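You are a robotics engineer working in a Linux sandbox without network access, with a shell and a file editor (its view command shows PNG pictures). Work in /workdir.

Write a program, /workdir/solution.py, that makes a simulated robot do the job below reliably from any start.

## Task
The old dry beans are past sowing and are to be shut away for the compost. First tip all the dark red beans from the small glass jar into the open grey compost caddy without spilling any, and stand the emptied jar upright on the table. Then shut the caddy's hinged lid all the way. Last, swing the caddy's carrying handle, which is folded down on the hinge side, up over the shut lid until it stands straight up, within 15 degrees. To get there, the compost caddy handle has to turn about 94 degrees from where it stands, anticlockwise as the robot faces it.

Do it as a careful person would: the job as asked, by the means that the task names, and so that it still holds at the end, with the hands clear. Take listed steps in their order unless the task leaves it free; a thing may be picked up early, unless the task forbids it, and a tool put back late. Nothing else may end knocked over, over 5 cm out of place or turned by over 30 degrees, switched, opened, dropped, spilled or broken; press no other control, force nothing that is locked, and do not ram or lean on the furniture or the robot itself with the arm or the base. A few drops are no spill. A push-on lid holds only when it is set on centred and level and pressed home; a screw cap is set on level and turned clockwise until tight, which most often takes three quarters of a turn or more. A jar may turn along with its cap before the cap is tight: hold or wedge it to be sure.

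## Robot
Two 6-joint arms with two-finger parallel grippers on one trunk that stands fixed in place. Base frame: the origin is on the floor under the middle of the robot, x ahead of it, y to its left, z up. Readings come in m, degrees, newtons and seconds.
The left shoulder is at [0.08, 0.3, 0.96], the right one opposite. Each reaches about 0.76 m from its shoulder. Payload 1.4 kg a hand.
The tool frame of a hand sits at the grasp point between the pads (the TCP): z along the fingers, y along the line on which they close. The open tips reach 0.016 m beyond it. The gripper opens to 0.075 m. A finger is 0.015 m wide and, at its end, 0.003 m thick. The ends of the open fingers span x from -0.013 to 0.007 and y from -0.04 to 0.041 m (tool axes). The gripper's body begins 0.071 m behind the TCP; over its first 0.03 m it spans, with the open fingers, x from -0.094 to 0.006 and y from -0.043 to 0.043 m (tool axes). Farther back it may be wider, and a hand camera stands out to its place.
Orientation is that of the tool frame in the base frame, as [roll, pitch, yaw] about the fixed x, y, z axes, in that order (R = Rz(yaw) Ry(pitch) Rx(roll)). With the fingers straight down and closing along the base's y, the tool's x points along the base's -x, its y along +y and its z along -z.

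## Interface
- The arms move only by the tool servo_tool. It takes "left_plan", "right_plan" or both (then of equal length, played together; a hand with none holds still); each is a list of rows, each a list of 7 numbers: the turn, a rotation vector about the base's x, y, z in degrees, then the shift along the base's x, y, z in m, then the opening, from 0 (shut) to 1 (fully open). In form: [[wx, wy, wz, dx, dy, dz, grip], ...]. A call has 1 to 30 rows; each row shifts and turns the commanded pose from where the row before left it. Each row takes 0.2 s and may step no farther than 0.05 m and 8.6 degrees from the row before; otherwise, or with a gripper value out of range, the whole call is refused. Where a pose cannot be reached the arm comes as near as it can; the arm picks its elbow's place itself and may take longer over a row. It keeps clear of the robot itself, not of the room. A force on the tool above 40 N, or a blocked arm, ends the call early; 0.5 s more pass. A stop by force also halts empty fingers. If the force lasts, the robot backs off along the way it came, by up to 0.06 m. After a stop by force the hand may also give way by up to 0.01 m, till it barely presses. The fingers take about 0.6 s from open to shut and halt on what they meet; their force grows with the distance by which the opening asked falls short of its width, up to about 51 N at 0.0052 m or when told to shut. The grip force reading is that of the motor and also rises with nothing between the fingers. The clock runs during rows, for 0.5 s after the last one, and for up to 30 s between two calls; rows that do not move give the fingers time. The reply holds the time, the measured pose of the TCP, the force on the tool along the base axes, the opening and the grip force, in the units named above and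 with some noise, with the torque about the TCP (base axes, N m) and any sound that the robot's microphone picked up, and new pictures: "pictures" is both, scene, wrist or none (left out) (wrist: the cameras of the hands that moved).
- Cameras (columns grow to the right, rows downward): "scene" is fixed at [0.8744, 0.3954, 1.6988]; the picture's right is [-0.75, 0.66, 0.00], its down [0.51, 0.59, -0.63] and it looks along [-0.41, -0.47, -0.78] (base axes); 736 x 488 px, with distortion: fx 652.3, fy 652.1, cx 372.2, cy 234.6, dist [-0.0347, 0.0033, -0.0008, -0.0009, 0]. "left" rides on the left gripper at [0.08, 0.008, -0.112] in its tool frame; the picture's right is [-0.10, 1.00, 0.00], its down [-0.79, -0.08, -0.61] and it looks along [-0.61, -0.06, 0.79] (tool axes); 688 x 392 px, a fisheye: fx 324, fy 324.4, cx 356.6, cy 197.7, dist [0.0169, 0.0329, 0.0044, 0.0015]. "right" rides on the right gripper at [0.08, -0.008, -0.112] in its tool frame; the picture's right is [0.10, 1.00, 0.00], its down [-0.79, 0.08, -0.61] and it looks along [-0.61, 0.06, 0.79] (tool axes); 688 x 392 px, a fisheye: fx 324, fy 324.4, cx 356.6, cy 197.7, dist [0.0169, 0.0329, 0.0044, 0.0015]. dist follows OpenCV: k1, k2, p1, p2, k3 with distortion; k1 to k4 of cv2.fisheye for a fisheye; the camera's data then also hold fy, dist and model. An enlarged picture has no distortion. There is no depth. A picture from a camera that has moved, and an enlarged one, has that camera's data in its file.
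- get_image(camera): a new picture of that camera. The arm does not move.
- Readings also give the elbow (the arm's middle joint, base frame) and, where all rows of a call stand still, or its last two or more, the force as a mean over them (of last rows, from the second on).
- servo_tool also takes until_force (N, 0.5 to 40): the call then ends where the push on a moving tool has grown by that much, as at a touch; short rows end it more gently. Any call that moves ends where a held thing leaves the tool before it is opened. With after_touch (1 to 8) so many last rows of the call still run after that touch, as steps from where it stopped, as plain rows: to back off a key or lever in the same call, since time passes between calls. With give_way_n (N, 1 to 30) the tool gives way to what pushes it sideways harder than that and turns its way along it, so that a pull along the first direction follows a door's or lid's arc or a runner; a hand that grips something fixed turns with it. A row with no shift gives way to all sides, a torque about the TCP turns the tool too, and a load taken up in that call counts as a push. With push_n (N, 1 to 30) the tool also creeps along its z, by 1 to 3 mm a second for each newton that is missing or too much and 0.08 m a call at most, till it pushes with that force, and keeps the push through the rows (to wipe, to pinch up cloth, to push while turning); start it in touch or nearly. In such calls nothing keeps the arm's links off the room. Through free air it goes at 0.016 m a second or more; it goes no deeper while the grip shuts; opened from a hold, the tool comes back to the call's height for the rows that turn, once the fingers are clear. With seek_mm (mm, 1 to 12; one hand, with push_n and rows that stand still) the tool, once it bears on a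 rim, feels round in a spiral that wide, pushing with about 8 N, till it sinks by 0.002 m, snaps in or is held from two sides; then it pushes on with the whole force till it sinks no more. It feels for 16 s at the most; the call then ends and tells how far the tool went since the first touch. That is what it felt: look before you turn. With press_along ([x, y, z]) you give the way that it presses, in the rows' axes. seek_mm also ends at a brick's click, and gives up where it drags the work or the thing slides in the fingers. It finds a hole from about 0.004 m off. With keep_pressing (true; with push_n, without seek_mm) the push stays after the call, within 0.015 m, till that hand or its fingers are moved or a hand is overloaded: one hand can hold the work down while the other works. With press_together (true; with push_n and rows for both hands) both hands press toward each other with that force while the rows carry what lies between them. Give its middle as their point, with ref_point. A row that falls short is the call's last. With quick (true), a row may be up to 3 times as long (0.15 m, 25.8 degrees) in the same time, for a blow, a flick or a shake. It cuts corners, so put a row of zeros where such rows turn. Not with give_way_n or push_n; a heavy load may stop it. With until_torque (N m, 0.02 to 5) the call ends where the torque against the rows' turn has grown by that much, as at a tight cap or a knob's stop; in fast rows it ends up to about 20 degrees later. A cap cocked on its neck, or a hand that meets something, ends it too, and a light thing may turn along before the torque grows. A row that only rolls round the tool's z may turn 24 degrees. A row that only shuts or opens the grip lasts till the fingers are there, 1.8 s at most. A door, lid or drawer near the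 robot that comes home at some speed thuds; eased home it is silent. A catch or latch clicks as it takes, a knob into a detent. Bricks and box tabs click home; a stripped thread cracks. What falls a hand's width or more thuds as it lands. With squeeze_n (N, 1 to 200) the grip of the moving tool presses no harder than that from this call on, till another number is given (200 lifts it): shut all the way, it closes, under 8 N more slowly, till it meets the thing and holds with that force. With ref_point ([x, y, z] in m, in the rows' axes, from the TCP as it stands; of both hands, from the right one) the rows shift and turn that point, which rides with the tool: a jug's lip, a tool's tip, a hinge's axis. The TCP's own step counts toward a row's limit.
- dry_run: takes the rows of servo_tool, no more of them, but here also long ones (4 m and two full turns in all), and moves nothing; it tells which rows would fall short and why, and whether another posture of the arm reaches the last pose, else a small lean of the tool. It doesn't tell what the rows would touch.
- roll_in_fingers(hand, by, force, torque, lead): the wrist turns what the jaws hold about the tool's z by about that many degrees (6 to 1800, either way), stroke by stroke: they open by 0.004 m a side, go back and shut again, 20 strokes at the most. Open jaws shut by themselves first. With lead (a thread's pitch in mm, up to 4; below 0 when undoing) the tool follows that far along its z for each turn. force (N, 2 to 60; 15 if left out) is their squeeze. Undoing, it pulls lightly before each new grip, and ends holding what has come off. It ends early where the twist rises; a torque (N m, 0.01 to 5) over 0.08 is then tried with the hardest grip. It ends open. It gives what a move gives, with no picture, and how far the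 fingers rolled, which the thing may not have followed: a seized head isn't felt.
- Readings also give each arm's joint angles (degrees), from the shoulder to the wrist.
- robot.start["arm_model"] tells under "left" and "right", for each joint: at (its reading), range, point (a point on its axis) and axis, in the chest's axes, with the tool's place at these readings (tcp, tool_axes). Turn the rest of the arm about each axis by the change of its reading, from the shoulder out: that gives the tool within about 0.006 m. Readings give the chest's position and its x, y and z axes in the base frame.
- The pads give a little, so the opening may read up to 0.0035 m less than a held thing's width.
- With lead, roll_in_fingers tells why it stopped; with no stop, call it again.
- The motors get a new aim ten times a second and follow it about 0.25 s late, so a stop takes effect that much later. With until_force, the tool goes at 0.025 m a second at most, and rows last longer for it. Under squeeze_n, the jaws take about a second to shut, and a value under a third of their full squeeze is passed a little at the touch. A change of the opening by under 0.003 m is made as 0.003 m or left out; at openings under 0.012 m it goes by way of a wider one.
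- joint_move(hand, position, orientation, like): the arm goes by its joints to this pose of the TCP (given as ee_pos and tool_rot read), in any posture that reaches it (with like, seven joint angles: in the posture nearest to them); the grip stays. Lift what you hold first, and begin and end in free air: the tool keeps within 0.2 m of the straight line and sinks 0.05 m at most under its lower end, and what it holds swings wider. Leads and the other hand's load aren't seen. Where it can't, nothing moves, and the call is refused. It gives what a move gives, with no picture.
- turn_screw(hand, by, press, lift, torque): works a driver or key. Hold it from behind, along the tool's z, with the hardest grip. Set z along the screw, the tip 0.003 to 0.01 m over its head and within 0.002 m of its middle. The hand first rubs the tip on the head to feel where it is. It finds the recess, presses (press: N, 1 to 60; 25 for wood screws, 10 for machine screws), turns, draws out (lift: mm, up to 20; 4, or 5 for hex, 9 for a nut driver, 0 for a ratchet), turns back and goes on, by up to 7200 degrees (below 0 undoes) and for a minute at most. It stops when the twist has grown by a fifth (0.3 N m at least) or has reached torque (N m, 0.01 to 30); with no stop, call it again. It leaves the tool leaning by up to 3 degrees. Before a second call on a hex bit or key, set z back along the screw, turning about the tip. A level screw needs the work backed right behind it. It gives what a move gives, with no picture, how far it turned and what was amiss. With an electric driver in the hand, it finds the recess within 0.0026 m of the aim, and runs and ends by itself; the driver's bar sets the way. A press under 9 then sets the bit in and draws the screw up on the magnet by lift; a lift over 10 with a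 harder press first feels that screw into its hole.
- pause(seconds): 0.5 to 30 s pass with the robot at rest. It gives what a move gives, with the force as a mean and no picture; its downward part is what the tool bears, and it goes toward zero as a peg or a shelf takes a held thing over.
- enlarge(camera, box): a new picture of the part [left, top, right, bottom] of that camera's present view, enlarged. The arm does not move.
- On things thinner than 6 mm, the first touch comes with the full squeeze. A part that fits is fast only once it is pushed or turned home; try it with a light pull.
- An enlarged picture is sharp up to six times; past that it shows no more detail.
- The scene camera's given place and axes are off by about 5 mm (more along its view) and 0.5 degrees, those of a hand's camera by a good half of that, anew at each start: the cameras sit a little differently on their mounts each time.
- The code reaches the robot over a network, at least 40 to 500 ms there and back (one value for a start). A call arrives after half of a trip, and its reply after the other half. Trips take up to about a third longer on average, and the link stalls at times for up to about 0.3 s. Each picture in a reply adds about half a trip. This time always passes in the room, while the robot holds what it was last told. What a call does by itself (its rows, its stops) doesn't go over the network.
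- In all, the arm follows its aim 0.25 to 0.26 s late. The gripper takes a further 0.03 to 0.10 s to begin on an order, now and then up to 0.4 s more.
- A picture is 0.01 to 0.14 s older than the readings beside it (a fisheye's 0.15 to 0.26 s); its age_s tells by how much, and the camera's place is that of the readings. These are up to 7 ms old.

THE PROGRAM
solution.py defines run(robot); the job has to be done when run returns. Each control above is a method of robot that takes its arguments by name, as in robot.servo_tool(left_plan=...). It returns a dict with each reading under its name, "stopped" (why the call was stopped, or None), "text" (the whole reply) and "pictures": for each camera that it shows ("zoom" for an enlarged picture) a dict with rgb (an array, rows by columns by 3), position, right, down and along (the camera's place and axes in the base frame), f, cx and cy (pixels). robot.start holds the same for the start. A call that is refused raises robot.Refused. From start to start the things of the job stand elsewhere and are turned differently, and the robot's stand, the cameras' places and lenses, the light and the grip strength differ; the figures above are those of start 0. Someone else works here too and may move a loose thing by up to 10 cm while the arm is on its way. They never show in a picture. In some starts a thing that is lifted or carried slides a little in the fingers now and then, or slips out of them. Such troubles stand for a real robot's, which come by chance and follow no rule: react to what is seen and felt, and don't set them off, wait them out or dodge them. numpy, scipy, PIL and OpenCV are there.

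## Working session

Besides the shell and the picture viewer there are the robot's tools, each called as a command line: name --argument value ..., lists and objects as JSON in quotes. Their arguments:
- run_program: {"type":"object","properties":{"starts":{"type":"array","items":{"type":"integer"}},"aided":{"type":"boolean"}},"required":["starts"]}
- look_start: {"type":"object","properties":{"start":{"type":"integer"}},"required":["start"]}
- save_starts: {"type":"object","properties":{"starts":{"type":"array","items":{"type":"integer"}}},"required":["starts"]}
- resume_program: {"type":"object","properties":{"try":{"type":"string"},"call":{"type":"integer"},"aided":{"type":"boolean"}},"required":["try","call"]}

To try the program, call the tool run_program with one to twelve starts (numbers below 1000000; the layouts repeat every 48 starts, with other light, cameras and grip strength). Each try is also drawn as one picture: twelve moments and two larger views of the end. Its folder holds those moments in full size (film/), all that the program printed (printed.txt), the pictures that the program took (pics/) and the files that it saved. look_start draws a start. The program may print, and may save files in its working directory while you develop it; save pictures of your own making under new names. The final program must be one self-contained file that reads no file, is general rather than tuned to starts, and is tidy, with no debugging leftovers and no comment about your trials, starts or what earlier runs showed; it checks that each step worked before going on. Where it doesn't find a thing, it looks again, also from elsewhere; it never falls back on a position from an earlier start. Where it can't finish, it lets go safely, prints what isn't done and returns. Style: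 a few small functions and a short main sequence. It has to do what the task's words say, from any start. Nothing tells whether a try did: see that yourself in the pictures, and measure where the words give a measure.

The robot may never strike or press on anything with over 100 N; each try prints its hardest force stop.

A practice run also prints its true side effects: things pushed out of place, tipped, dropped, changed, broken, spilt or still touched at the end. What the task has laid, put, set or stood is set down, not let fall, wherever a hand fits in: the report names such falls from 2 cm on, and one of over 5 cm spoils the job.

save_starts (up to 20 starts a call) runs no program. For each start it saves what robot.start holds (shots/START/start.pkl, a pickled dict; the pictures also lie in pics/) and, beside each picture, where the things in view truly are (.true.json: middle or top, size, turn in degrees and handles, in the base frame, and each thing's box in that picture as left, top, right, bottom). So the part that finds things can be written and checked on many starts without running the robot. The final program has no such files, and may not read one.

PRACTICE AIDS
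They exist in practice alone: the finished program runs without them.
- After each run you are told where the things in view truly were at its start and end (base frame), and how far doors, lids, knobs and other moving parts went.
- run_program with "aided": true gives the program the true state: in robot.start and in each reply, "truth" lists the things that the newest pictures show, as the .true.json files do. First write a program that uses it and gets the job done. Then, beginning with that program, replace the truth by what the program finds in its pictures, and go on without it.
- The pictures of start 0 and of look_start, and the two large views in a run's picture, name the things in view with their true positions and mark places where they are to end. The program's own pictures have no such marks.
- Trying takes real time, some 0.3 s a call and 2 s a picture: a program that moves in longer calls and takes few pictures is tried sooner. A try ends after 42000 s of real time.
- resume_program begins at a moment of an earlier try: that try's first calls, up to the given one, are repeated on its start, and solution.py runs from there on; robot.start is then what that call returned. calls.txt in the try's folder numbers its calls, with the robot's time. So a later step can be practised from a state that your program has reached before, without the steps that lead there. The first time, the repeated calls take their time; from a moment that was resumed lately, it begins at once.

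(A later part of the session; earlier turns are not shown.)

```bash
cd /workdir/dev; ls; wc -l src/*.py; cat src/a_base.py
```

```text
P.pkl
__pycache__
a.txt
b.txt
build.py
cl.py
core.py
e1.py
e10.py
e11.py
e2.py
e3.py
e4.py
e5.py
e6.py
e7.py
e8.py
e9.py
ed.py
f1.py
g1.py
g2.py
g3.py
g4.py
g5.py
g6.py
g7.py
k1.py
k2.pkl
k2.py
k3.py
k4.py
k5.py
k6.py
kin.py
layouts.pkl
lib.py
m.py
m0.png
m1.png
main.py
main_024.py
mont.py
motion.py
o1.txt
o2.txt
ov.py
sd.py
skip.txt
sm.py
src
src_020
src_024
t2.py
t3.py
t4.py
t5.py
t6.py
t7.py
t8.py
tab.py
tr.py
v.png
v1.py
v2.png
v2.py
v3.py
v4.py
wrap.py
x1.py
x2.py
x3.py
  241 src/a_base.py
  237 src/b_vision.py
  217 src/c_plan.py
  462 src/d_motion.py
 1157 total
"""Tip the beans into the compost caddy, shut its lid and stand its handle up."""
from itertools import product

import cv2
import numpy as np
from scipy.spatial.transform import Rotation

X, Y, UP = np.eye(3)
rad = np.radians
RNG = np.random.default_rng(0)

# The things of the job (m). The caddy's frame stands on the table, with x toward the lid's hinge.
TABLE = 0.74
JAR_R, JAR_H = 0.033, 0.085
RIM, HINGE, PIVOT = 0.188, (0.095, 0, 0.189), (0, 0, 0.16)
HANDLE_R, HANDLE_W, HANDLE_BEND, STRAP = 0.127, 0.113, 0.015, (0.0075, 0.0027)
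LID_OPEN, HANDLE_DOWN = rad(108), rad(-94)
FULL_JAR, EMPTY_JAR = 2.2, 1.2
POUR_FROM, POUR_TO = rad(66), rad(123)

# The arms. A posture is (base yaw, shoulder, elbow, wrist pitch, wrist yaw, roll).
BASE = {"left": np.array([0.06, 0.3, 0.96]), "right": np.array([0.06, -0.3, 0.96])}
PARK = {"left": rad([45, -60, 130, 25, 0, 0]), "right": rad([-45, -60, 130, 25, 0, 0])}
LOOKOUTS = rad([[0, 80, 70, 0, 0], [5, 80, 85, 0, 0]])
OFFSET, UPPER, FORE, LINK, CRANK = 0.02, 0.264, 0.2522, 0.074, rad(13.76)
TCP = np.array([0.044, 0, 0.1663])
LOW, HIGH = rad([-140, -88, 26, -88, -88, -118]), rad([140, 118, 165, 88, 88, 118])
REACH, FOLD, EASY_REACH = 0.5123, rad(178), 0.69
STIFFNESS = np.array([80, 80, 80, 10, 10, 10])
OPEN, WIDE, FORK = 0.075, 0.037, 0.024
CAMERA, GAZE = np.array([0.08, 0, -0.112]), np.array([-0.42, 0, 0.9075])


class Hitch(Exception):
    """A step didn't work, and may be tried again; the message says what was seen or felt."""


# ---------------------------------------------------------------- poses (4 x 4, any number at once)

def dot(a, b):
    return (a * b).sum(-1)


def unit(v):
    return v / (np.linalg.norm(v, axis=-1, keepdims=True) + 1e-12)


def frame(position=(0, 0, 0), axes=np.eye(3)):
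    position, axes = np.asarray(position, float), np.asarray(axes, float)
    pose = np.zeros(np.broadcast_shapes(position.shape[:-1], axes.shape[:-2]) + (4, 4))
    pose[..., :3, :3], pose[..., :3, 3], pose[..., 3, 3] = axes, position, 1
    return pose


def shift(x=0, y=0, z=0):
    return frame(np.stack(np.broadcast_arrays(x, y, z), -1))


def turn(axis, angle):
    angle = np.asarray(angle, float)[..., None, None]
    k = np.cross(np.eye(3), axis)
    return frame(axes=np.eye(3) + np.sin(angle) * k + (1 - np.cos(angle)) * (k @ k))


def inverse(pose):
    axes = np.swapaxes(pose[..., :3, :3], -1, -2)
    return frame(-(axes @ pose[..., :3, 3:])[..., 0], axes)


def place(pose, points):
    return points @ np.swapaxes(pose[..., :3, :3], -1, -2) + pose[..., None, :3, 3]


def apart(a, b):
    return np.linalg.norm((a - b)[..., :3, 3], axis=-1)


def row(a, b):
    """The turn (degrees) and shift that lead from pose a to pose b."""
    return np.r_[Rotation.from_matrix(b[:3, :3] @ a[:3, :3].T).as_rotvec(degrees=True), (b - a)[:3, 3]]


def resample(path, at):
    return np.stack([np.interp(at, np.arange(len(path)), column) for column in np.transpose(path)], -1)


LEVEL = frame(axes=np.array([-UP, Y, X]).T)


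def search(cost, low, high, chains=4, rounds=40, seeds=400, brood=32):
    """The cheapest point of a box and its cost, by an evolution strategy; cost rates many points at once."""
    low, span, n = np.array(low, float), np.subtract(high, low), len(low)

    def rate(points):
        return cost(low + span * points.reshape(-1, n)).reshape(points.shape[:-1])

    pool = RNG.random((chains, seeds, n))
    pool[0, 0] = 0.5
    mean = pool[np.arange(chains), rate(pool).argmin(1)]
    spread = np.tile(0.01 * np.eye(n), (chains, 1, 1))
    for _ in range(rounds):
        steps = RNG.normal(size=(chains, brood, n)) @ np.linalg.cholesky(spread).swapaxes(1, 2)
        trial = np.clip(mean[:, None] + steps, 0, 1)
        trial[:, 0] = mean
        elite = np.take_along_axis(trial, rate(trial).argsort(1)[:, :brood // 4, None], 1)
        moves = elite - mean[:, None]
        spread = 0.75 * spread + moves.swapaxes(1, 2) @ moves / brood + 1e-9 * np.eye(n)
        mean = elite.mean(1)
    costs = rate(mean)
    return low + span * mean[costs.argmin()], costs.min()


# ---------------------------------------------------------------- the arm's model

def chain(hand, q):
    """The frames of upper arm, forearm, wrist and tool in posture q."""
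    upper = frame(BASE[hand]) @ turn(UP, q[..., 0]) @ shift(OFFSET) @ turn(Y, q[..., 1])
    fore = upper @ shift(z=UPPER) @ turn(Y, q[..., 2] - CRANK)
    wrist = fore @ shift(z=FORE) @ turn(Y, q[..., 3] + CRANK) @ shift(z=LINK)
    return upper, fore, wrist, wrist @ turn(X, -q[..., 4]) @ turn(UP, q[..., 5]) @ frame(TCP)


def tool_at(hand, q):
    return chain(hand, q)[-1]


def solve(hand, pose):
    """The posture for a tool pose, and how much reach is left there."""
    x, z = pose[..., :3, 0], pose[..., :3, 2]
    wrist = pose[..., :3, 3] - pose[..., :3, :3] @ TCP - BASE[hand]
    out = unit(wrist * [1, 1, 0])
    pitch = np.arctan2(-z[..., 2], dot(z, out)) + np.pi / 2
    under = np.cos(pitch)[..., None] * out - np.sin(pitch)[..., None] * UP
    r, h = dot(wrist, out) - OFFSET - LINK * np.sin(pitch), wrist[..., 2] - LINK * np.cos(pitch)
    span = np.clip(np.hypot(r, h), 0.05, REACH)
    bend = np.arccos((span**2 - UPPER**2 - FORE**2) / (2 * UPPER * FORE))
    lean = np.arctan2(r, h) - np.arctan2(FORE * np.sin(bend), UPPER + FORE * np.cos(bend))
    q = [np.arctan2(wrist[..., 1], wrist[..., 0]), lean, bend + CRANK, pitch - lean - bend - CRANK,
         np.arcsin(np.clip(dot(z, np.cross(UP, out)), -1, 1)), np.arctan2(dot(x, np.cross(z, under)), dot(x, under))]
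    return np.stack(q, -1), REACH - np.hypot(r, h)


def posture(hand, pose):
    return solve(hand, pose)[0]


def levers(hand, q):
    """How far the tool moves for each radian of each joint."""
    at = tool_at(hand, q[..., None, :] + 1e-4 * np.eye(7, 6))[..., :3, 3]
    return (at[..., :6, :] - at[..., 6:, :]) / 1e-4


def joint_room(q):
    """How far the arm is from a joint's end, from folding its hand onto itself and from having its wrist over its base."""
    lean = np.cumsum(q[..., 1:4], -1) - [0, CRANK, 0]
    out = OFFSET + np.sin(lean) @ [UPPER, FORE, LINK]
    return np.min([(q - LOW).min(-1), (HIGH - q).min(-1), FOLD - q[..., 2] - q[..., 3], 4 * (out - 0.055)], 0)


# Balls (x, y, z, radius) that fill each part in its own frame.
FINGER = np.array([[0, 1, 10, 5], [-8, 2, 4, 5], [1, 3, -4, 6], [-14, 4, -8, 7], [-2, 6, -18, 8], [-22, 7, -22, 9],
                   [-6, 10, -36, 12], [-34, 11, -38, 13], [-10, 15, -58, 18], [-44, 15, -58, 18], [-78, 16, -64, 18]]) / 1e3
PALM = np.array([[x, y, -83, 17] for x in (-8, -44, -80) for y in (-32, 0, 32)] + [[-44, 0, z, 33] for z in (-112, -145, -178)]
                + [[-82, 0, -110, 20], [5, 0, -128, 14], [30, 0, -128, 14], [55, 0, -128, 14], [88, 0, -123, 19]]) / 1e3
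WRIST = np.array([[-64, 0, 0, 42], [-10, 0, -72, 48], [-50, 0, -60, 36]]) / 1e3
FOREARM = np.array([[0, 0, 0, 48], [-25, 0, 50, 42], [-22, 0, 100, 38], [-15, 0, 150, 38], [-8, 0, 200, 38]]) / 1e3
UPPERARM = np.array([[0, 0, z, 42] for z in (150, 210)]) / 1e3
TIPS = 16


def hand_balls(width, jar=None):
    """The balls of the hand, the fingertips' first, and of a jar held at that pose in the tool frame."""
    fingers = np.stack([(FINGER + [0, width / 2, 0, 0]) * [1, side, 1, 1] for side in (1, -1)], 1).reshape(-1, 4)
    held = [] if jar is None else [np.c_[place(jar, np.outer([0.015, 0.07], UP)), [0.036, 0.036]]]
    return np.vstack([fingers, PALM, *held])


def arm_balls(hand, q, shape):
    parts = [UPPERARM, FOREARM, WRIST, shape][::-1]
    centres = [place(pose, part[:, :3]) for pose, part in zip(chain(hand, q)[::-1], parts)]
    return np.concatenate(centres, -2).astype(np.float32), np.vstack(parts)[:, 3].astype(np.float32)


# ---------------------------------------------------------------- the room's model

def slab(pose, half, corner=0.0):
    """A solid: a box about a pose, its upright edges rounded."""
    return inverse(pose).astype(np.float32), np.float32(half), np.float32(corner)


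def distance(points, solid):
    to_local, half, corner = solid
    d = np.abs(place(to_local, points)) - half
    a, b, up = d[..., 0] + corner, d[..., 1] + corner, d[..., 2]
    flat = np.hypot(np.maximum(a, 0), np.maximum(b, 0)) + np.minimum(np.maximum(a, b), 0) - corner
    return np.hypot(np.maximum(flat, 0), np.maximum(up, 0)) + np.minimum(np.maximum(flat, up), 0)


def standing(x, y, yaw=0):
    return shift(x, y, TABLE) @ turn(UP, yaw)


def lid_frame(caddy, angle):
    return caddy @ frame(HINGE) @ turn(Y, angle)


def handle_frame(caddy, angle):
    return caddy @ frame(PIVOT) @ turn(Y, -angle)


def strap(u):
    """A frame on the handle's strap, u along it from the middle, in the handle's frame; z points inward."""
    straight, sign = HANDLE_W - HANDLE_BEND, np.sign(u)
    bend = np.clip((np.abs(u) - straight) / HANDLE_BEND, 0, np.pi / 2)
    rest = np.maximum(np.abs(u) - straight - HANDLE_BEND * np.pi / 2, 0)
    return (shift(0, np.clip(u, -straight, straight), HANDLE_R - HANDLE_BEND) @ turn(X, -sign * bend)
            @ shift(0, sign * rest, HANDLE_BEND) @ turn(X, np.pi))


def body_solids(caddy):
    return [slab(caddy @ shift(z=RIM / 2), (0.095, 0.108, RIM / 2), 0.032)]


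def lid_solids(caddy, angle, thick=0.014):
    return [slab(lid_frame(caddy, angle) @ shift(-0.098, 0, 0.013 - thick / 2), (0.098, 0.108, thick / 2), 0.032)]


def handle_solids(caddy, angle):
    return [slab(handle_frame(caddy, angle) @ shift(z=HANDLE_R / 2), (STRAP[0], HANDLE_W + STRAP[1], HANDLE_R / 2 + STRAP[1]))]


def jar_solids(jar):
    return [slab(jar @ shift(z=JAR_H / 2), (JAR_R, JAR_R, JAR_H / 2), JAR_R)]


def table_top(height=TABLE):
    return slab(shift(z=height - 0.5), (3, 3, 0.5))


TRUNK = [slab(shift(0.02, 0, 0.84), (0.135, 0.44, 0.065)), slab(shift(z=1.4), (0.06, 0.06, 0.5), 0.06)]
PLANTS = slab(shift(0.6, 0.92, 0.5), (1, 0.5, 0.47))
```

```bash
cd /workdir/dev; cat src/b_vision.py
```

```text
from a_base import *


# ---------------------------------------------------------------- seeing

class View:
    """A picture, with its camera and the maps that the models are matched against."""

    def __init__(self, picture, blockers):
        self.picture, self.blockers = picture, blockers
        self.eye = np.array(picture["position"], float)
        self.axes = np.array([picture["right"], picture["down"], picture["along"]], float)
        rgb = cv2.GaussianBlur(picture["rgb"].astype(np.float32), (0, 0), 1.0)
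        r, g, b = cv2.split(rgb)
        self.red = np.clip(((r - g - 2 * np.maximum(g - b, 0)) / (r + 20) - 0.1) / 0.15, 0, 1)
        self.grey = np.clip((0.2 - (np.maximum(r, g) - b) / (rgb.max(2) + 1)) / 0.08, 0, 1)
        self.light = np.log(rgb.mean(2) + 15)
        self.edges = self.edge_distances(np.dstack([self.light, 2 * np.log((r + 15) / (b + 15))]))

    @staticmethod
    def edge_distances(layers):
        """For eight directions, how far each pixel is from an edge that runs that way."""
        dx, dy = cv2.Sobel(layers, -1, 1, 0), cv2.Sobel(layers, -1, 0, 1)
        best = np.hypot(dx, dy).argmax(2)[..., None]
        dx, dy = (np.take_along_axis(d, best, 2)[..., 0] * 1000 for d in (dx, dy))
        strong = max(180.0, 3.0 * float(np.median(np.hypot(dx, dy))))
        edge = cv2.Canny(dx.astype(np.int16), dy.astype(np.int16), strong / 2, strong, L2gradient=True) > 0
        way = np.arctan2(dx, -dy)
        along = [edge & (np.abs(np.sin(way - k * np.pi / 8)) < 0.33) for k in range(8)]
        return np.stack([cv2.distanceTransform((~a).astype(np.uint8), cv2.DIST_L2, 5) for a in along], -1)

    def project(self, points):
        p = self.picture
        x, y, z = np.moveaxis((points - self.eye) @ self.axes.T, -1, 0)
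        r = np.hypot(x, y) + 1e-9
        if p.get("model") == "fisheye":
            angle = np.arctan2(r, z)
            scale = angle * np.polyval([*p["dist"][::-1], 1], np.minimum(angle, 1.3) ** 2) / r
        else:
            z = np.maximum(z, 1e-3)
            scale = np.polyval([*p.get("dist", [0, 0])[1::-1], 1], np.minimum(r / z, 1) ** 2) / z
        return p["cx"] + p["f"] * x * scale, p["cy"] + p.get("fy", p["f"]) * y * scale

    def pick(self, layer, pixels, *more, outside=0.0):
        u, v = (np.rint(c).astype(int) for c in pixels)
        rows, columns = layer.shape[:2]
        inside = (u >= 0) & (u < columns) & (v >= 0) & (v < rows)
        return np.where(inside, layer[(v.clip(0, rows - 1), u.clip(0, columns - 1), *more)], outside)

    def pixels_per_metre(self, point):
        return self.picture["f"] / np.linalg.norm(point - self.eye)

    def shows(self, points, solids=()):
        """Which points lie in the picture, and behind neither the robot nor the solids."""
        way = unit(self.eye - points)
        seen = self.pick(self.light, self.project(points)) > 0
        reach = np.linalg.norm(self.eye - points, axis=-1, keepdims=True)
        for centres, radii in self.blockers:
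            offsets = centres - points[:, None]
            along = np.clip(dot(offsets, way[:, None]), 0, reach)
            beside = np.linalg.norm(offsets - along[..., None] * way[:, None], axis=-1) > radii
            seen &= (beside | (np.linalg.norm(centres - self.eye, axis=-1) < 0.04)).all(1)
        ray = points[:, None] + np.minimum(np.arange(0.008, 0.35, 0.008), reach)[..., None] * way[:, None]
        for solid in solids:
            seen &= distance(ray, solid).min(1) > 0
        return seen

    def match(self, poses, dashes, tolerance):
        """For each pose, the share of a model's dashes that lie on edges of the picture."""
        (u, v), (u2, v2) = (self.project(place(poses, dashes[:, end])) for end in (0, 1))
        way = np.rint(np.arctan2(v2 - v, u2 - u) * 8 / np.pi).astype(int) % 8
        off = self.pick(self.edges, (u, v), way, outside=99)
        scale = tolerance * self.pixels_per_metre(poses[..., :3, 3].reshape(-1, 3).mean(0))
        return (1 / (1 + (off / scale) ** 2)).sum(-1) / max(len(dashes), 20)

    def mean(self, layer, poses, points, outside=0.0):
        return self.pick(layer, self.project(place(poses, points)), outside=outside).mean(-1)


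def ring(half_x, half_y, corner, z):
    """A closed, level, rounded rectangle."""
    angles = np.concatenate([np.linspace(k, k + 1, 7) for k in range(4)]) * np.pi / 2
    signs = np.repeat([[1, 1], [-1, 1], [-1, -1], [1, -1]], 7, 0)
    flat = signs * [half_x - corner, half_y - corner] + corner * np.c_[np.cos(angles), np.sin(angles)]
    return np.c_[np.vstack([flat, flat[:1]]), np.full(29, z)]


def contour(eye, *rings):
    """The outline, seen from the eye, of the convex body that the rings span."""
    cloud = np.vstack(rings)
    ahead = unit(cloud.mean(0) - eye)
    side = unit(np.cross(ahead, UP))
    flat = (cloud - eye) @ np.array([side, np.cross(ahead, side)]).T / dot(cloud - eye, ahead)[:, None]
    corners = cv2.convexHull(flat.astype(np.float32), returnPoints=False)[:, 0]
    return cloud[np.r_[corners, corners[0]]]


def dashed(lines, spacing):
    """Evenly spaced short dashes, each a pair of points, along some lines."""
    dashes = []
    for line in lines:
        run = np.r_[0, np.cumsum(np.linalg.norm(np.diff(line, axis=0), axis=1))]
        at = np.arange(spacing / 3, run[-1] - 0.002, spacing)[:, None] + [0, 0.002]
        dashes.append(np.stack([np.interp(at, run, c) for c in line.T], -1))
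    return np.vstack(dashes)


def fit(view, pose, dashes_at, slack, swivel, bonus=lambda poses: 0):
    """The pose near a guess at which a model matches best, and its score.

    The model may shift by slack and turn by swivel (each along its x, y, z); the second pass is a finer one.
    """
    for share, tolerance, chains in ((1, 0.004, 6), (0.4, 0.0015, 3)):
        dashes = dashes_at(pose)
        if len(dashes) < 8:
            return pose, 0.0
        middle = frame(dashes[:, 0].mean(0))

        def moved(v):
            return pose @ middle @ frame(v[..., :3], Rotation.from_rotvec(v[..., 3:]).as_matrix()) @ inverse(middle)

        def cost(v):
            poses = moved(v)
            return 0.02 * ((v / (box + 1e-9)) ** 2).sum(-1) - view.match(poses, dashes, tolerance) - bonus(poses)

        box = share * np.r_[slack, swivel]
        v, price = search(cost, -box, box, chains=chains, rounds=22)
        pose = moved(v)
    return pose, -price


def handle_lines(eye, angle):
    """Both edges of the handle's strap, seen from the eye, in the caddy's frame."""
    at = handle_frame(frame(), angle) @ strap(np.linspace(-0.225, 0.225, 91))
    across = unit(np.cross(at[:, :3, 1], eye - at[:, :3, 3]))
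    half = np.hypot(STRAP[0] * dot(across, at[:, :3, 0]), STRAP[1] * dot(across, at[:, :3, 2]))[:, None]
    return [at[:, :3, 3] + half * across, at[:, :3, 3] - half * across]


def rings(*sections):
    """Level sections of the caddy, each given as half its depth, its corners' radius and its height."""
    return [ring(half, half + 0.013, corner, z) for half, corner, z in sections]


TUB = rings((0.075, 0.028, 0.002), (0.0885, 0.03, 0.178))
BAND = rings((0.095, 0.038, 0.178), (0.095, 0.038, RIM))
MOUTH = rings((0.086, 0.028, RIM))
COVER = np.vstack(rings((0.091, 0.032, -0.0005), (0.095, 0.036, 0.004), (0.095, 0.036, 0.008), (0.0935, 0.034, 0.011), (0.09, 0.031, 0.0125)))


def caddy_dashes(view, caddy, lid, handle, spacing=0.012, body=True, hidden_by=()):
    """The edges of the caddy that show in this view, in its own frame; the handle's if its angle is given."""
    eye = place(inverse(caddy), view.eye[None])[0]
    cover = lid_frame(frame(), lid) @ shift(-0.095)
    lines = [] if handle is None else handle_lines(eye, handle)
    if body:
        lines += [contour(eye, *TUB), contour(eye, place(cover, COVER)), *BAND, *MOUTH]
    solids = [slab(caddy @ shift(z=0.09), (0.07, 0.083, 0.09), 0.026), slab(caddy @ shift(z=0.14), (0.08, 0.093, 0.04), 0.028),
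              slab(caddy @ shift(z=0.182), (0.092, 0.105, 0.005), 0.036), slab(caddy @ cover @ shift(z=0.006), (0.09, 0.103, 0.006), 0.034)]
    dashes = dashed(lines, spacing)
    return dashes[view.shows(place(caddy, dashes[:, 0]), [*solids, *hidden_by])]


def fit_caddy(view, caddy, lid, handle):
    return fit(view, caddy, lambda pose: caddy_dashes(view, pose, lid, handle), [0.02, 0.02, 0], [0, 0, 0.15])


CORE = np.vstack([ring(0.06, 0.07, 0.03, z)[:28:3] for z in (0.03, 0.08, 0.13, 0.18)])


def fit_near_caddy(view, caddy, lid, handle, slack, hidden_by=()):
    """The caddy's pose in a hand camera's view, and its score; the hand's own errors make it seem to lean."""
    core = CORE[view.shows(place(caddy, CORE), hidden_by)]
    greyness = (lambda poses: 0.3 * view.mean(view.grey, poses, core, outside=0.8)) if len(core) else (lambda poses: 0.25)
    return fit(view, caddy, lambda pose: caddy_dashes(view, pose, lid, handle, 0.005, True, hidden_by), [slack] * 3, [2.5 * slack] * 3, greyness)


def spot_caddy(view, lid, handle, yaws):
    """The likeliest pose of the caddy anywhere before the robot, at one of these yaws, and its score."""
    x, y = (c.ravel() for c in np.meshgrid(np.arange(0.25, 0.85, 0.012), np.arange(-0.5, 0.5, 0.012)))
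    inner = np.vstack([ring(0.06, 0.06, 0.06, z)[:28:4] for z in (0.03, 0.1, 0.17)])
    grey = view.mean(view.grey, standing(x, y), inner)
    likely = np.argsort(-grey)[:max(400, (grey > 0.85).sum())]
    found, blockers, view.blockers = [], view.blockers, ()
    for yaw in yaws:
        poses = standing(x[likely], y[likely], yaw)
        scores = view.match(poses, caddy_dashes(view, standing(0.55, 0, yaw), lid, handle, 0.02), 0.006)
        found.append((scores.max(), poses[scores.argmax()]))
    view.blockers = blockers
    found.sort(key=lambda one: -one[0])
    return max((fit_caddy(view, pose, lid, handle) for _, pose in found[:6]), key=lambda one: one[1])


BEANS = np.vstack([ring(0.02, 0.02, 0.02, z)[:28:3] for z in (0.015, 0.03)])


def jar_dashes(view, jar, solids=()):
    eye = place(inverse(jar), view.eye[None])[0]
    foot, rim = ring(JAR_R, JAR_R, JAR_R, 0.002), ring(JAR_R, JAR_R, JAR_R, JAR_H)
    dashes = dashed([contour(eye, foot, rim), ring(0.031, 0.031, 0.031, JAR_H)], 0.004)
    return dashes[view.shows(place(jar, dashes[:, 0]), solids)]


def fit_jar(view, jar, solids, slack, swivel):
    """The pose of the jar with its beans near a guess, and its score."""
    beans = BEANS[view.shows(place(jar, BEANS), solids)]
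    redness = (lambda poses: 0.4 * view.mean(view.red, poses, beans)) if len(beans) else (lambda poses: 0)
    return fit(view, jar, lambda pose: jar_dashes(view, pose, solids), slack, swivel, redness)


def spot_jar(view, solids):
    """The likeliest pose of the jar of beans anywhere on the table, and its score."""
    poses = standing(*(c.ravel() for c in np.meshgrid(np.arange(0.1, 1.0, 0.008), np.arange(-0.9, 0.7, 0.008))))
    red = view.mean(view.red, poses, BEANS)
    red[distance(poses[:, :3, 3] + 0.04 * UP, solids[0]) < 0.01] = 0
    found = [(poses[0], 0.0)]
    while red.max() > 0.15 and len(found) < 4:
        best = poses[red.argmax()]
        found.append(fit_jar(view, best, solids, [0.03, 0.03, 0], [0, 0, 0]))
        red[apart(poses, best) < 0.06] = 0
    return max(found, key=lambda one: one[1])


def bean_area(view, jar):
    """How much of the jar's inside is bean red, in square metres."""
    inside = np.zeros(view.red.shape, np.uint8)
    corners = np.stack(view.project(place(jar, contour(place(inverse(jar), view.eye[None])[0], ring(0.03, 0.03, 0.03, 0), ring(0.03, 0.03, 0.03, 0.03)))), -1)
    cv2.fillConvexPoly(inside, corners.astype(np.int32), 1)
    blobs = cv2.morphologyEx(inside * (view.red > 0.5), cv2.MORPH_OPEN, np.ones((5, 5)))
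    return blobs.sum() / view.pixels_per_metre(jar[:3, 3]) ** 2


def handle_angle(view, caddy, lid):
    """The handle's angle at which its strap matches best, and its score."""
    angles = np.linspace(HANDLE_DOWN, -HANDLE_DOWN, 127)
    scores = [view.match(caddy, caddy_dashes(view, caddy, lid, angle, 0.008, body=False), 0.002) for angle in angles]
    return angles[np.argmax(scores)], max(scores)
```

```bash
cd /workdir/dev; cat src/c_plan.py
```

```text
from a_base import *


# ---------------------------------------------------------------- planning

def short(value, wanted, scale):
    """A cost that is about 1 at the wanted value, fades above it and climbs below it."""
    return 2 * np.logaddexp(0, (wanted - value) / scale) ** 2


def gaps(hand, q, shape, solids, touched=()):
    """The arm's distance from each solid; the fingertips don't count for the touched ones."""
    centres, radii = arm_balls(hand, q, shape)
    firsts = [0] * len(solids) + [TIPS] * len(touched)
    return np.stack([(distance(centres[..., first:, :], solid) - radii[first:]).min(-1)
                     for solid, first in zip([*solids, *touched], firsts)], -1)


def strain(hand, poses, shape, solids, touched=(), clear=0.02):
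    """The cost of taking the tool through poses (plans x steps): joint ends, reach, jumps and near misses."""
    q, slack = solve(hand, poses)
    cost = short(joint_room(q), rad(0.5), rad(1)) + short(slack, 0, 0.002)
    cost += short(gaps(hand, q, shape, solids, touched), clear, 0.008).sum(-1)
    jumps = np.abs(np.diff(q, axis=-2)).max((-1, -2), initial=0)
    return (cost.max(-1) + cost.mean(-1)) / 2 + short(-jumps, -rad(50), rad(8))


def tilt_of(jar):
    return np.arccos(np.clip(jar[..., 2, 2], -1, 1))


def plan_route(hand, start, goal, shape, solids, jar=None):
    """Postures that lead round the solids and high over the table, a held jar never tilting far."""
    t, ends = np.linspace(0, 1, 28)[:, None], np.array([start, goal])
    bulge = 4 * t * (1 - t)

    def path(v):
        return start + (goal - start) * t + bulge * (v[..., None, :6] * (1 - t) + v[..., None, 6:] * t)

    def overtilt(q):
        if jar is None:
            return np.zeros(q.shape[:-1])
        allowed = np.maximum(np.linspace(*tilt_of(tool_at(hand, ends) @ jar), len(t)), rad(48))
        return np.maximum(tilt_of(tool_at(hand, q) @ jar) - allowed, 0)

    def cost(v):
        q = path(v)
        gap = gaps(hand, q, shape, [table_top(), *solids])
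        steps = short(gap[..., 1:], 0.03, 0.012).sum(-1) + short(gap[..., 0], 0.1 * np.sqrt(bulge[:, 0]), 0.015)
        steps += 40 * np.maximum(-joint_room(q), 0) + 1000 * np.maximum(0.008 - gap, 0).sum(-1)
        return (steps + (overtilt(q) / rad(4)) ** 2).mean(-1) + 0.5 * (v**2).sum(-1)

    at_start, at_goal = gaps(hand, ends, shape, solids)
    needed = np.minimum(at_start - 0.005, np.clip(at_goal - 0.005, 0.002, 0.015))
    for chains in (1, 4, 8):
        q = path(search(cost, [-1.2] * 12, [1.2] * 12, chains=chains, rounds=30, seeds=30)[0])
        if (gaps(hand, q, shape, solids) > needed).all() and overtilt(q).max() < rad(8) and joint_room(q).min() > min(joint_room(ends).min(), 0) - rad(3):
            return q
    raise Hitch("there is no clear way for the arm")


def backed(pose, back):
    """The tool pose drawn back from a grip on the jar, on a line that slopes up a little."""
    level = unit(pose[..., :3, 2] * [1, 1, 0])
    return frame(np.asarray(back)[..., None] * (0.2 * UP - level)) @ pose


def plan_grasp(hand, jar, solids):
    """A grip from the side, as the tool's pose in the jar's frame, and its cost."""
    def hold(v):
        yaw, pitch, height, depth = v.T
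        return turn(UP, yaw) @ shift(depth, 0, height) @ turn(Y, pitch) @ LEVEL

    def cost(v):
        poses = backed((jar @ hold(v))[:, None], np.array([0.1, 0.05, 0]))
        q = posture(hand, poses[:, -1])
        low = short(gaps(hand, q, hand_balls(OPEN), [table_top(jar[2, 3])])[:, 0], 0.01, 0.004)
        odd = (((v[:, 1:] - [rad(24), 0.062, 0]) / [rad(6), 0.01, 0.006]) ** 2).sum(-1) + q[:, 4] ** 2
        return strain(hand, poses, hand_balls(OPEN), solids) + low + odd

    v, cost = search(cost, [-2.5, rad(14), 0.05, -0.026], [2.5, rad(35), 0.076, 0.004], chains=2)
    return hold(v), cost


def jar_tipped(lip, heading, tilt, side):
    """The jar's pose when it tips that way over a lip, which lies at the angle side round its rim."""
    return frame(lip) @ turn(UP, heading) @ turn(Y, tilt) @ shift(-JAR_R, 0, -JAR_H) @ turn(UP, -side)


def landing_room(caddy, lip, heading, tilt):
    """How far inside the caddy's opening the beans fall, slow and fast ones from both edges of the stream."""
    spout = (turn(UP, heading) @ turn(Y, tilt))[..., None, :3, :3]
    edge, fast = np.array([[-1, 0], [1, 0], [-1, 1], [1, 1]]).T[..., None]
    sideways, speed = edge * spout[..., 1], fast * np.interp(tilt, rad([70, 112]), [0.2, 0.55])[..., None, None]
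    start, velocity = lip[..., None, :] + 0.018 * sideways, speed * spout[..., 2] + 0.1 * sideways
    drop = np.maximum(start[..., 2] - TABLE - RIM, 0)
    time = (velocity[..., 2] + np.sqrt(velocity[..., 2] ** 2 + 2 * 9.8 * drop)) / 9.8
    return -distance(start + velocity * time[..., None], slab(caddy, (0.085, 0.098, 9), 0.025)).max(-1)


def plan_pour(hand, caddy, jar, solids, last_tilt):
    """The poses through which the jar (held at a pose in the tool frame) is tipped over the caddy, and their cost.

    A knot is the lip's place over the rim's middle (3), the hand's bearing and the side of the jar that
    the beans leave by, which is to lie between the fingers. The steepest knot is the hardest to reach,
    so it is found first, and the way to it is worked out backward from there.
    """
    out = caddy[:3, 3] - BASE[hand]
    shape, tool = hand_balls(2 * JAR_R, jar), inverse(jar)
    tilts = np.r_[POUR_FROM, np.linspace(rad(85), last_tilt, 4)]

    def spout(knots, tilt):
        heading = np.arctan2(out[1], out[0]) + knots[..., 3] + knots[..., 4]
        return caddy[:3, 3] + RIM * UP + knots[..., :3], heading, tilt, knots[..., 4]

    def leg(a, b, tilt_a, tilt_b, count=4):
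        knots, tilt = np.linspace(a, b, count, axis=-2), np.linspace(tilt_a, tilt_b, count)
        lip, heading, _, side = pour = spout(knots, tilt)
        spill = short(landing_room(caddy, lip, heading, tilt), np.interp(tilt, rad([68, 90]), [-0.01, 0.034]), 0.008)
        spill += (side / np.interp(tilt, rad([80, 105]), rad([110, 56]))) ** 6 + 4 * knots[..., 2]
        swing = ((a - b) ** 2) @ [10, 10, 3, 0.3, 0.3]
        return strain(hand, jar_tipped(*pour) @ tool, shape, solids, clear=0.026) + spill.mean(-1) + swing

    def refine(knots, k, neighbours, reach):
        def cost(v):
            return sum(leg(v, knots[n], tilts[k], tilts[n]) for n in neighbours)

        box = reach * np.array([0.07, 0.07, 0.13, 1, 0.8])
        knots[k], _ = search(cost, knots[k] - box, knots[k] + box, chains=2, rounds=20, seeds=150)

    plans = []
    for sign in (1, -1) * 4:
        if len(plans) > 1 and min(price for price, _ in plans) < 1.2:
            break
        ends = np.sort(sign * np.array([[0.3, 0], [2, 1.4]]), axis=0)
        last, _ = search(lambda v: leg(v, v, last_tilt, last_tilt, 1),
                         [-0.07, -0.07, 0.03, *ends[0]], [0.07, 0.07, 0.2, *ends[1]], chains=6, rounds=50)
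        knots = np.tile(last, (5, 1))
        for k in (3, 2, 1, 0):
            knots[k] = knots[k + 1]
            refine(knots, k, [k + 1], 1)
        for k in (1, 2, 3, 4, 2, 1, 0):
            refine(knots, k, [n for n in (k - 1, k + 1) if 0 <= n < 5], 0.6)
        plans.append((max(leg(knots[k], knots[k + 1], tilts[k], tilts[k + 1]) for k in range(4)), knots))
    price, knots = min(plans, key=lambda plan: plan[0])
    at = np.linspace(0, 4, 17)
    return jar_tipped(*spout(resample(knots, at), np.interp(at, range(5), tilts))), price


def fingertips_on(hand, lid, along, across, yaw, pitch, roll):
    """The tool's pose with its fingertips on the outside of the lid; yaw counts from the arm's outward line."""
    tip = (lid @ shift(-along, across, 0.015))[..., :3, 3]
    out = tip - BASE[hand]
    return frame(tip) @ turn(UP, np.arctan2(out[..., 1], out[..., 0]) + yaw) @ turn(Y, pitch) @ LEVEL @ turn(UP, roll) @ shift(z=-0.012)


def plan_nudge(hand, caddy, solids):
    """Tool poses that push the lid from behind until it sinks by its own weight, and their cost."""
    def poses(v, count):
        share = np.linspace(0, 1, count)
        angles = np.interp(share, [0, 1], [LID_OPEN + rad(15), rad(45)])
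        first, last = v[..., None, :5], v[..., None, 5:]
        return fingertips_on(hand, lid_frame(caddy, angles), *np.moveaxis(first + (last - first) * share[:, None], -1, 0)), angles

    def cost(v):
        path, angles = poses(v, 7)
        aside = 200 * ((v[:, [0, 5]] - 0.14) ** 2).sum(-1) + 100 * (v[:, [1, 6]] ** 2).sum(-1)
        swing = 0.2 * ((v[:, 2:5] - v[:, 7:]) ** 2).sum(-1)
        return strain(hand, path, hand_balls(0), solids, lid_solids(caddy, angles, 0.06)) + aside + swing

    v, price = search(cost, [0.1, -0.07, -1.6, -0.3, -2] * 2, [0.16, 0.07, 1.6, 1.5, 2] * 2, chains=3)
    return poses(v, 12)[0], price


def plan_press(hand, caddy, solids):
    """The tool's pose in which the arm presses on the lid's catch most stiffly, and its cost."""
    def pose(v):
        return fingertips_on(hand, lid_frame(caddy, 0), *v.T)

    def cost(v):
        path = shift(z=np.array([0.04, 0])) @ pose(v)[:, None]
        give = (levers(hand, posture(hand, path[:, 1]))[..., 2] ** 2 / STIFFNESS).sum(-1)
        return strain(hand, path, hand_balls(0), solids, lid_solids(caddy, 0)) + 8 * give / v[:, 0] ** 2 + 400 * v[:, 1] ** 2

    v, price = search(cost, [0.11, -0.04, -1.5, 0.4, -2], [0.157, 0.04, 1.5, 1.7, 2], chains=2, rounds=30)
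    return pose(v), price


def plan_look(hand, near, target, solids):
    """A posture close to the near one in which the hand's camera has the target well in its picture."""
    def cost(v):
        pose = tool_at(hand, near + v)
        way = place(inverse(pose), target[None])[:, 0] - CAMERA
        askew = 30 * (1 - unit(way) @ GAZE) + 100 * (np.linalg.norm(way, axis=-1) - 0.36) ** 2
        return strain(hand, pose[:, None], hand_balls(OPEN), solids, clear=0.035) + askew + (v**2).sum(-1)

    return near + search(cost, [-0.7] * 6, [0.7] * 6, chains=2, rounds=25)[0]


def plan_swing(hand, caddy, angle, solids):
    """Tool poses, in the caddy's frame, that have the strap between the fingers from that angle to upright, and their cost."""
    def poses(v, count):
        share = np.linspace(0, 1, count)
        u, flip, depth, twist0, twist1, lean0, lean1 = v.T[..., None]
        return (handle_frame(frame(), angle * (1 - share)) @ shift(z=-0.015 * share**2) @ strap(u) @ turn(Y, twist0 + (twist1 - twist0) * share)
                @ turn(X, lean0 + (lean1 - lean0) * share) @ turn(UP, np.copysign(np.pi / 2, flip)) @ shift(z=depth))

    def cost(v):
        path, back = caddy @ poses(v, 7), shift(z=np.array([-0.07, -0.02, 0]))
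        price = strain(hand, path, hand_balls(FORK), solids, clear=0.012)
        price += short(gaps(hand, posture(hand, path), PALM, handle_solids(caddy, angle * np.linspace(1, 0, 7))), 0.012, 0.008).mean((1, 2))
        for end in (0, -1):
            price += strain(hand, path[:, end, None] @ back, hand_balls(WIDE), solids, clear=0.012) / 2
        return price + ((v[:, 2] - 0.012) / 0.012) ** 2 + 0.6 * (v[:, 3:5] ** 4).sum(-1) + 0.3 * (v[:, 3:] ** 2).sum(-1)

    v, price = search(cost, [-0.135, -1, 0, -1.3, -1.3, -1, -1], [0.135, 1, 0.012, 1.3, 1.3, 1, 1], chains=6, rounds=36)
    return poses(v, 16), price
```

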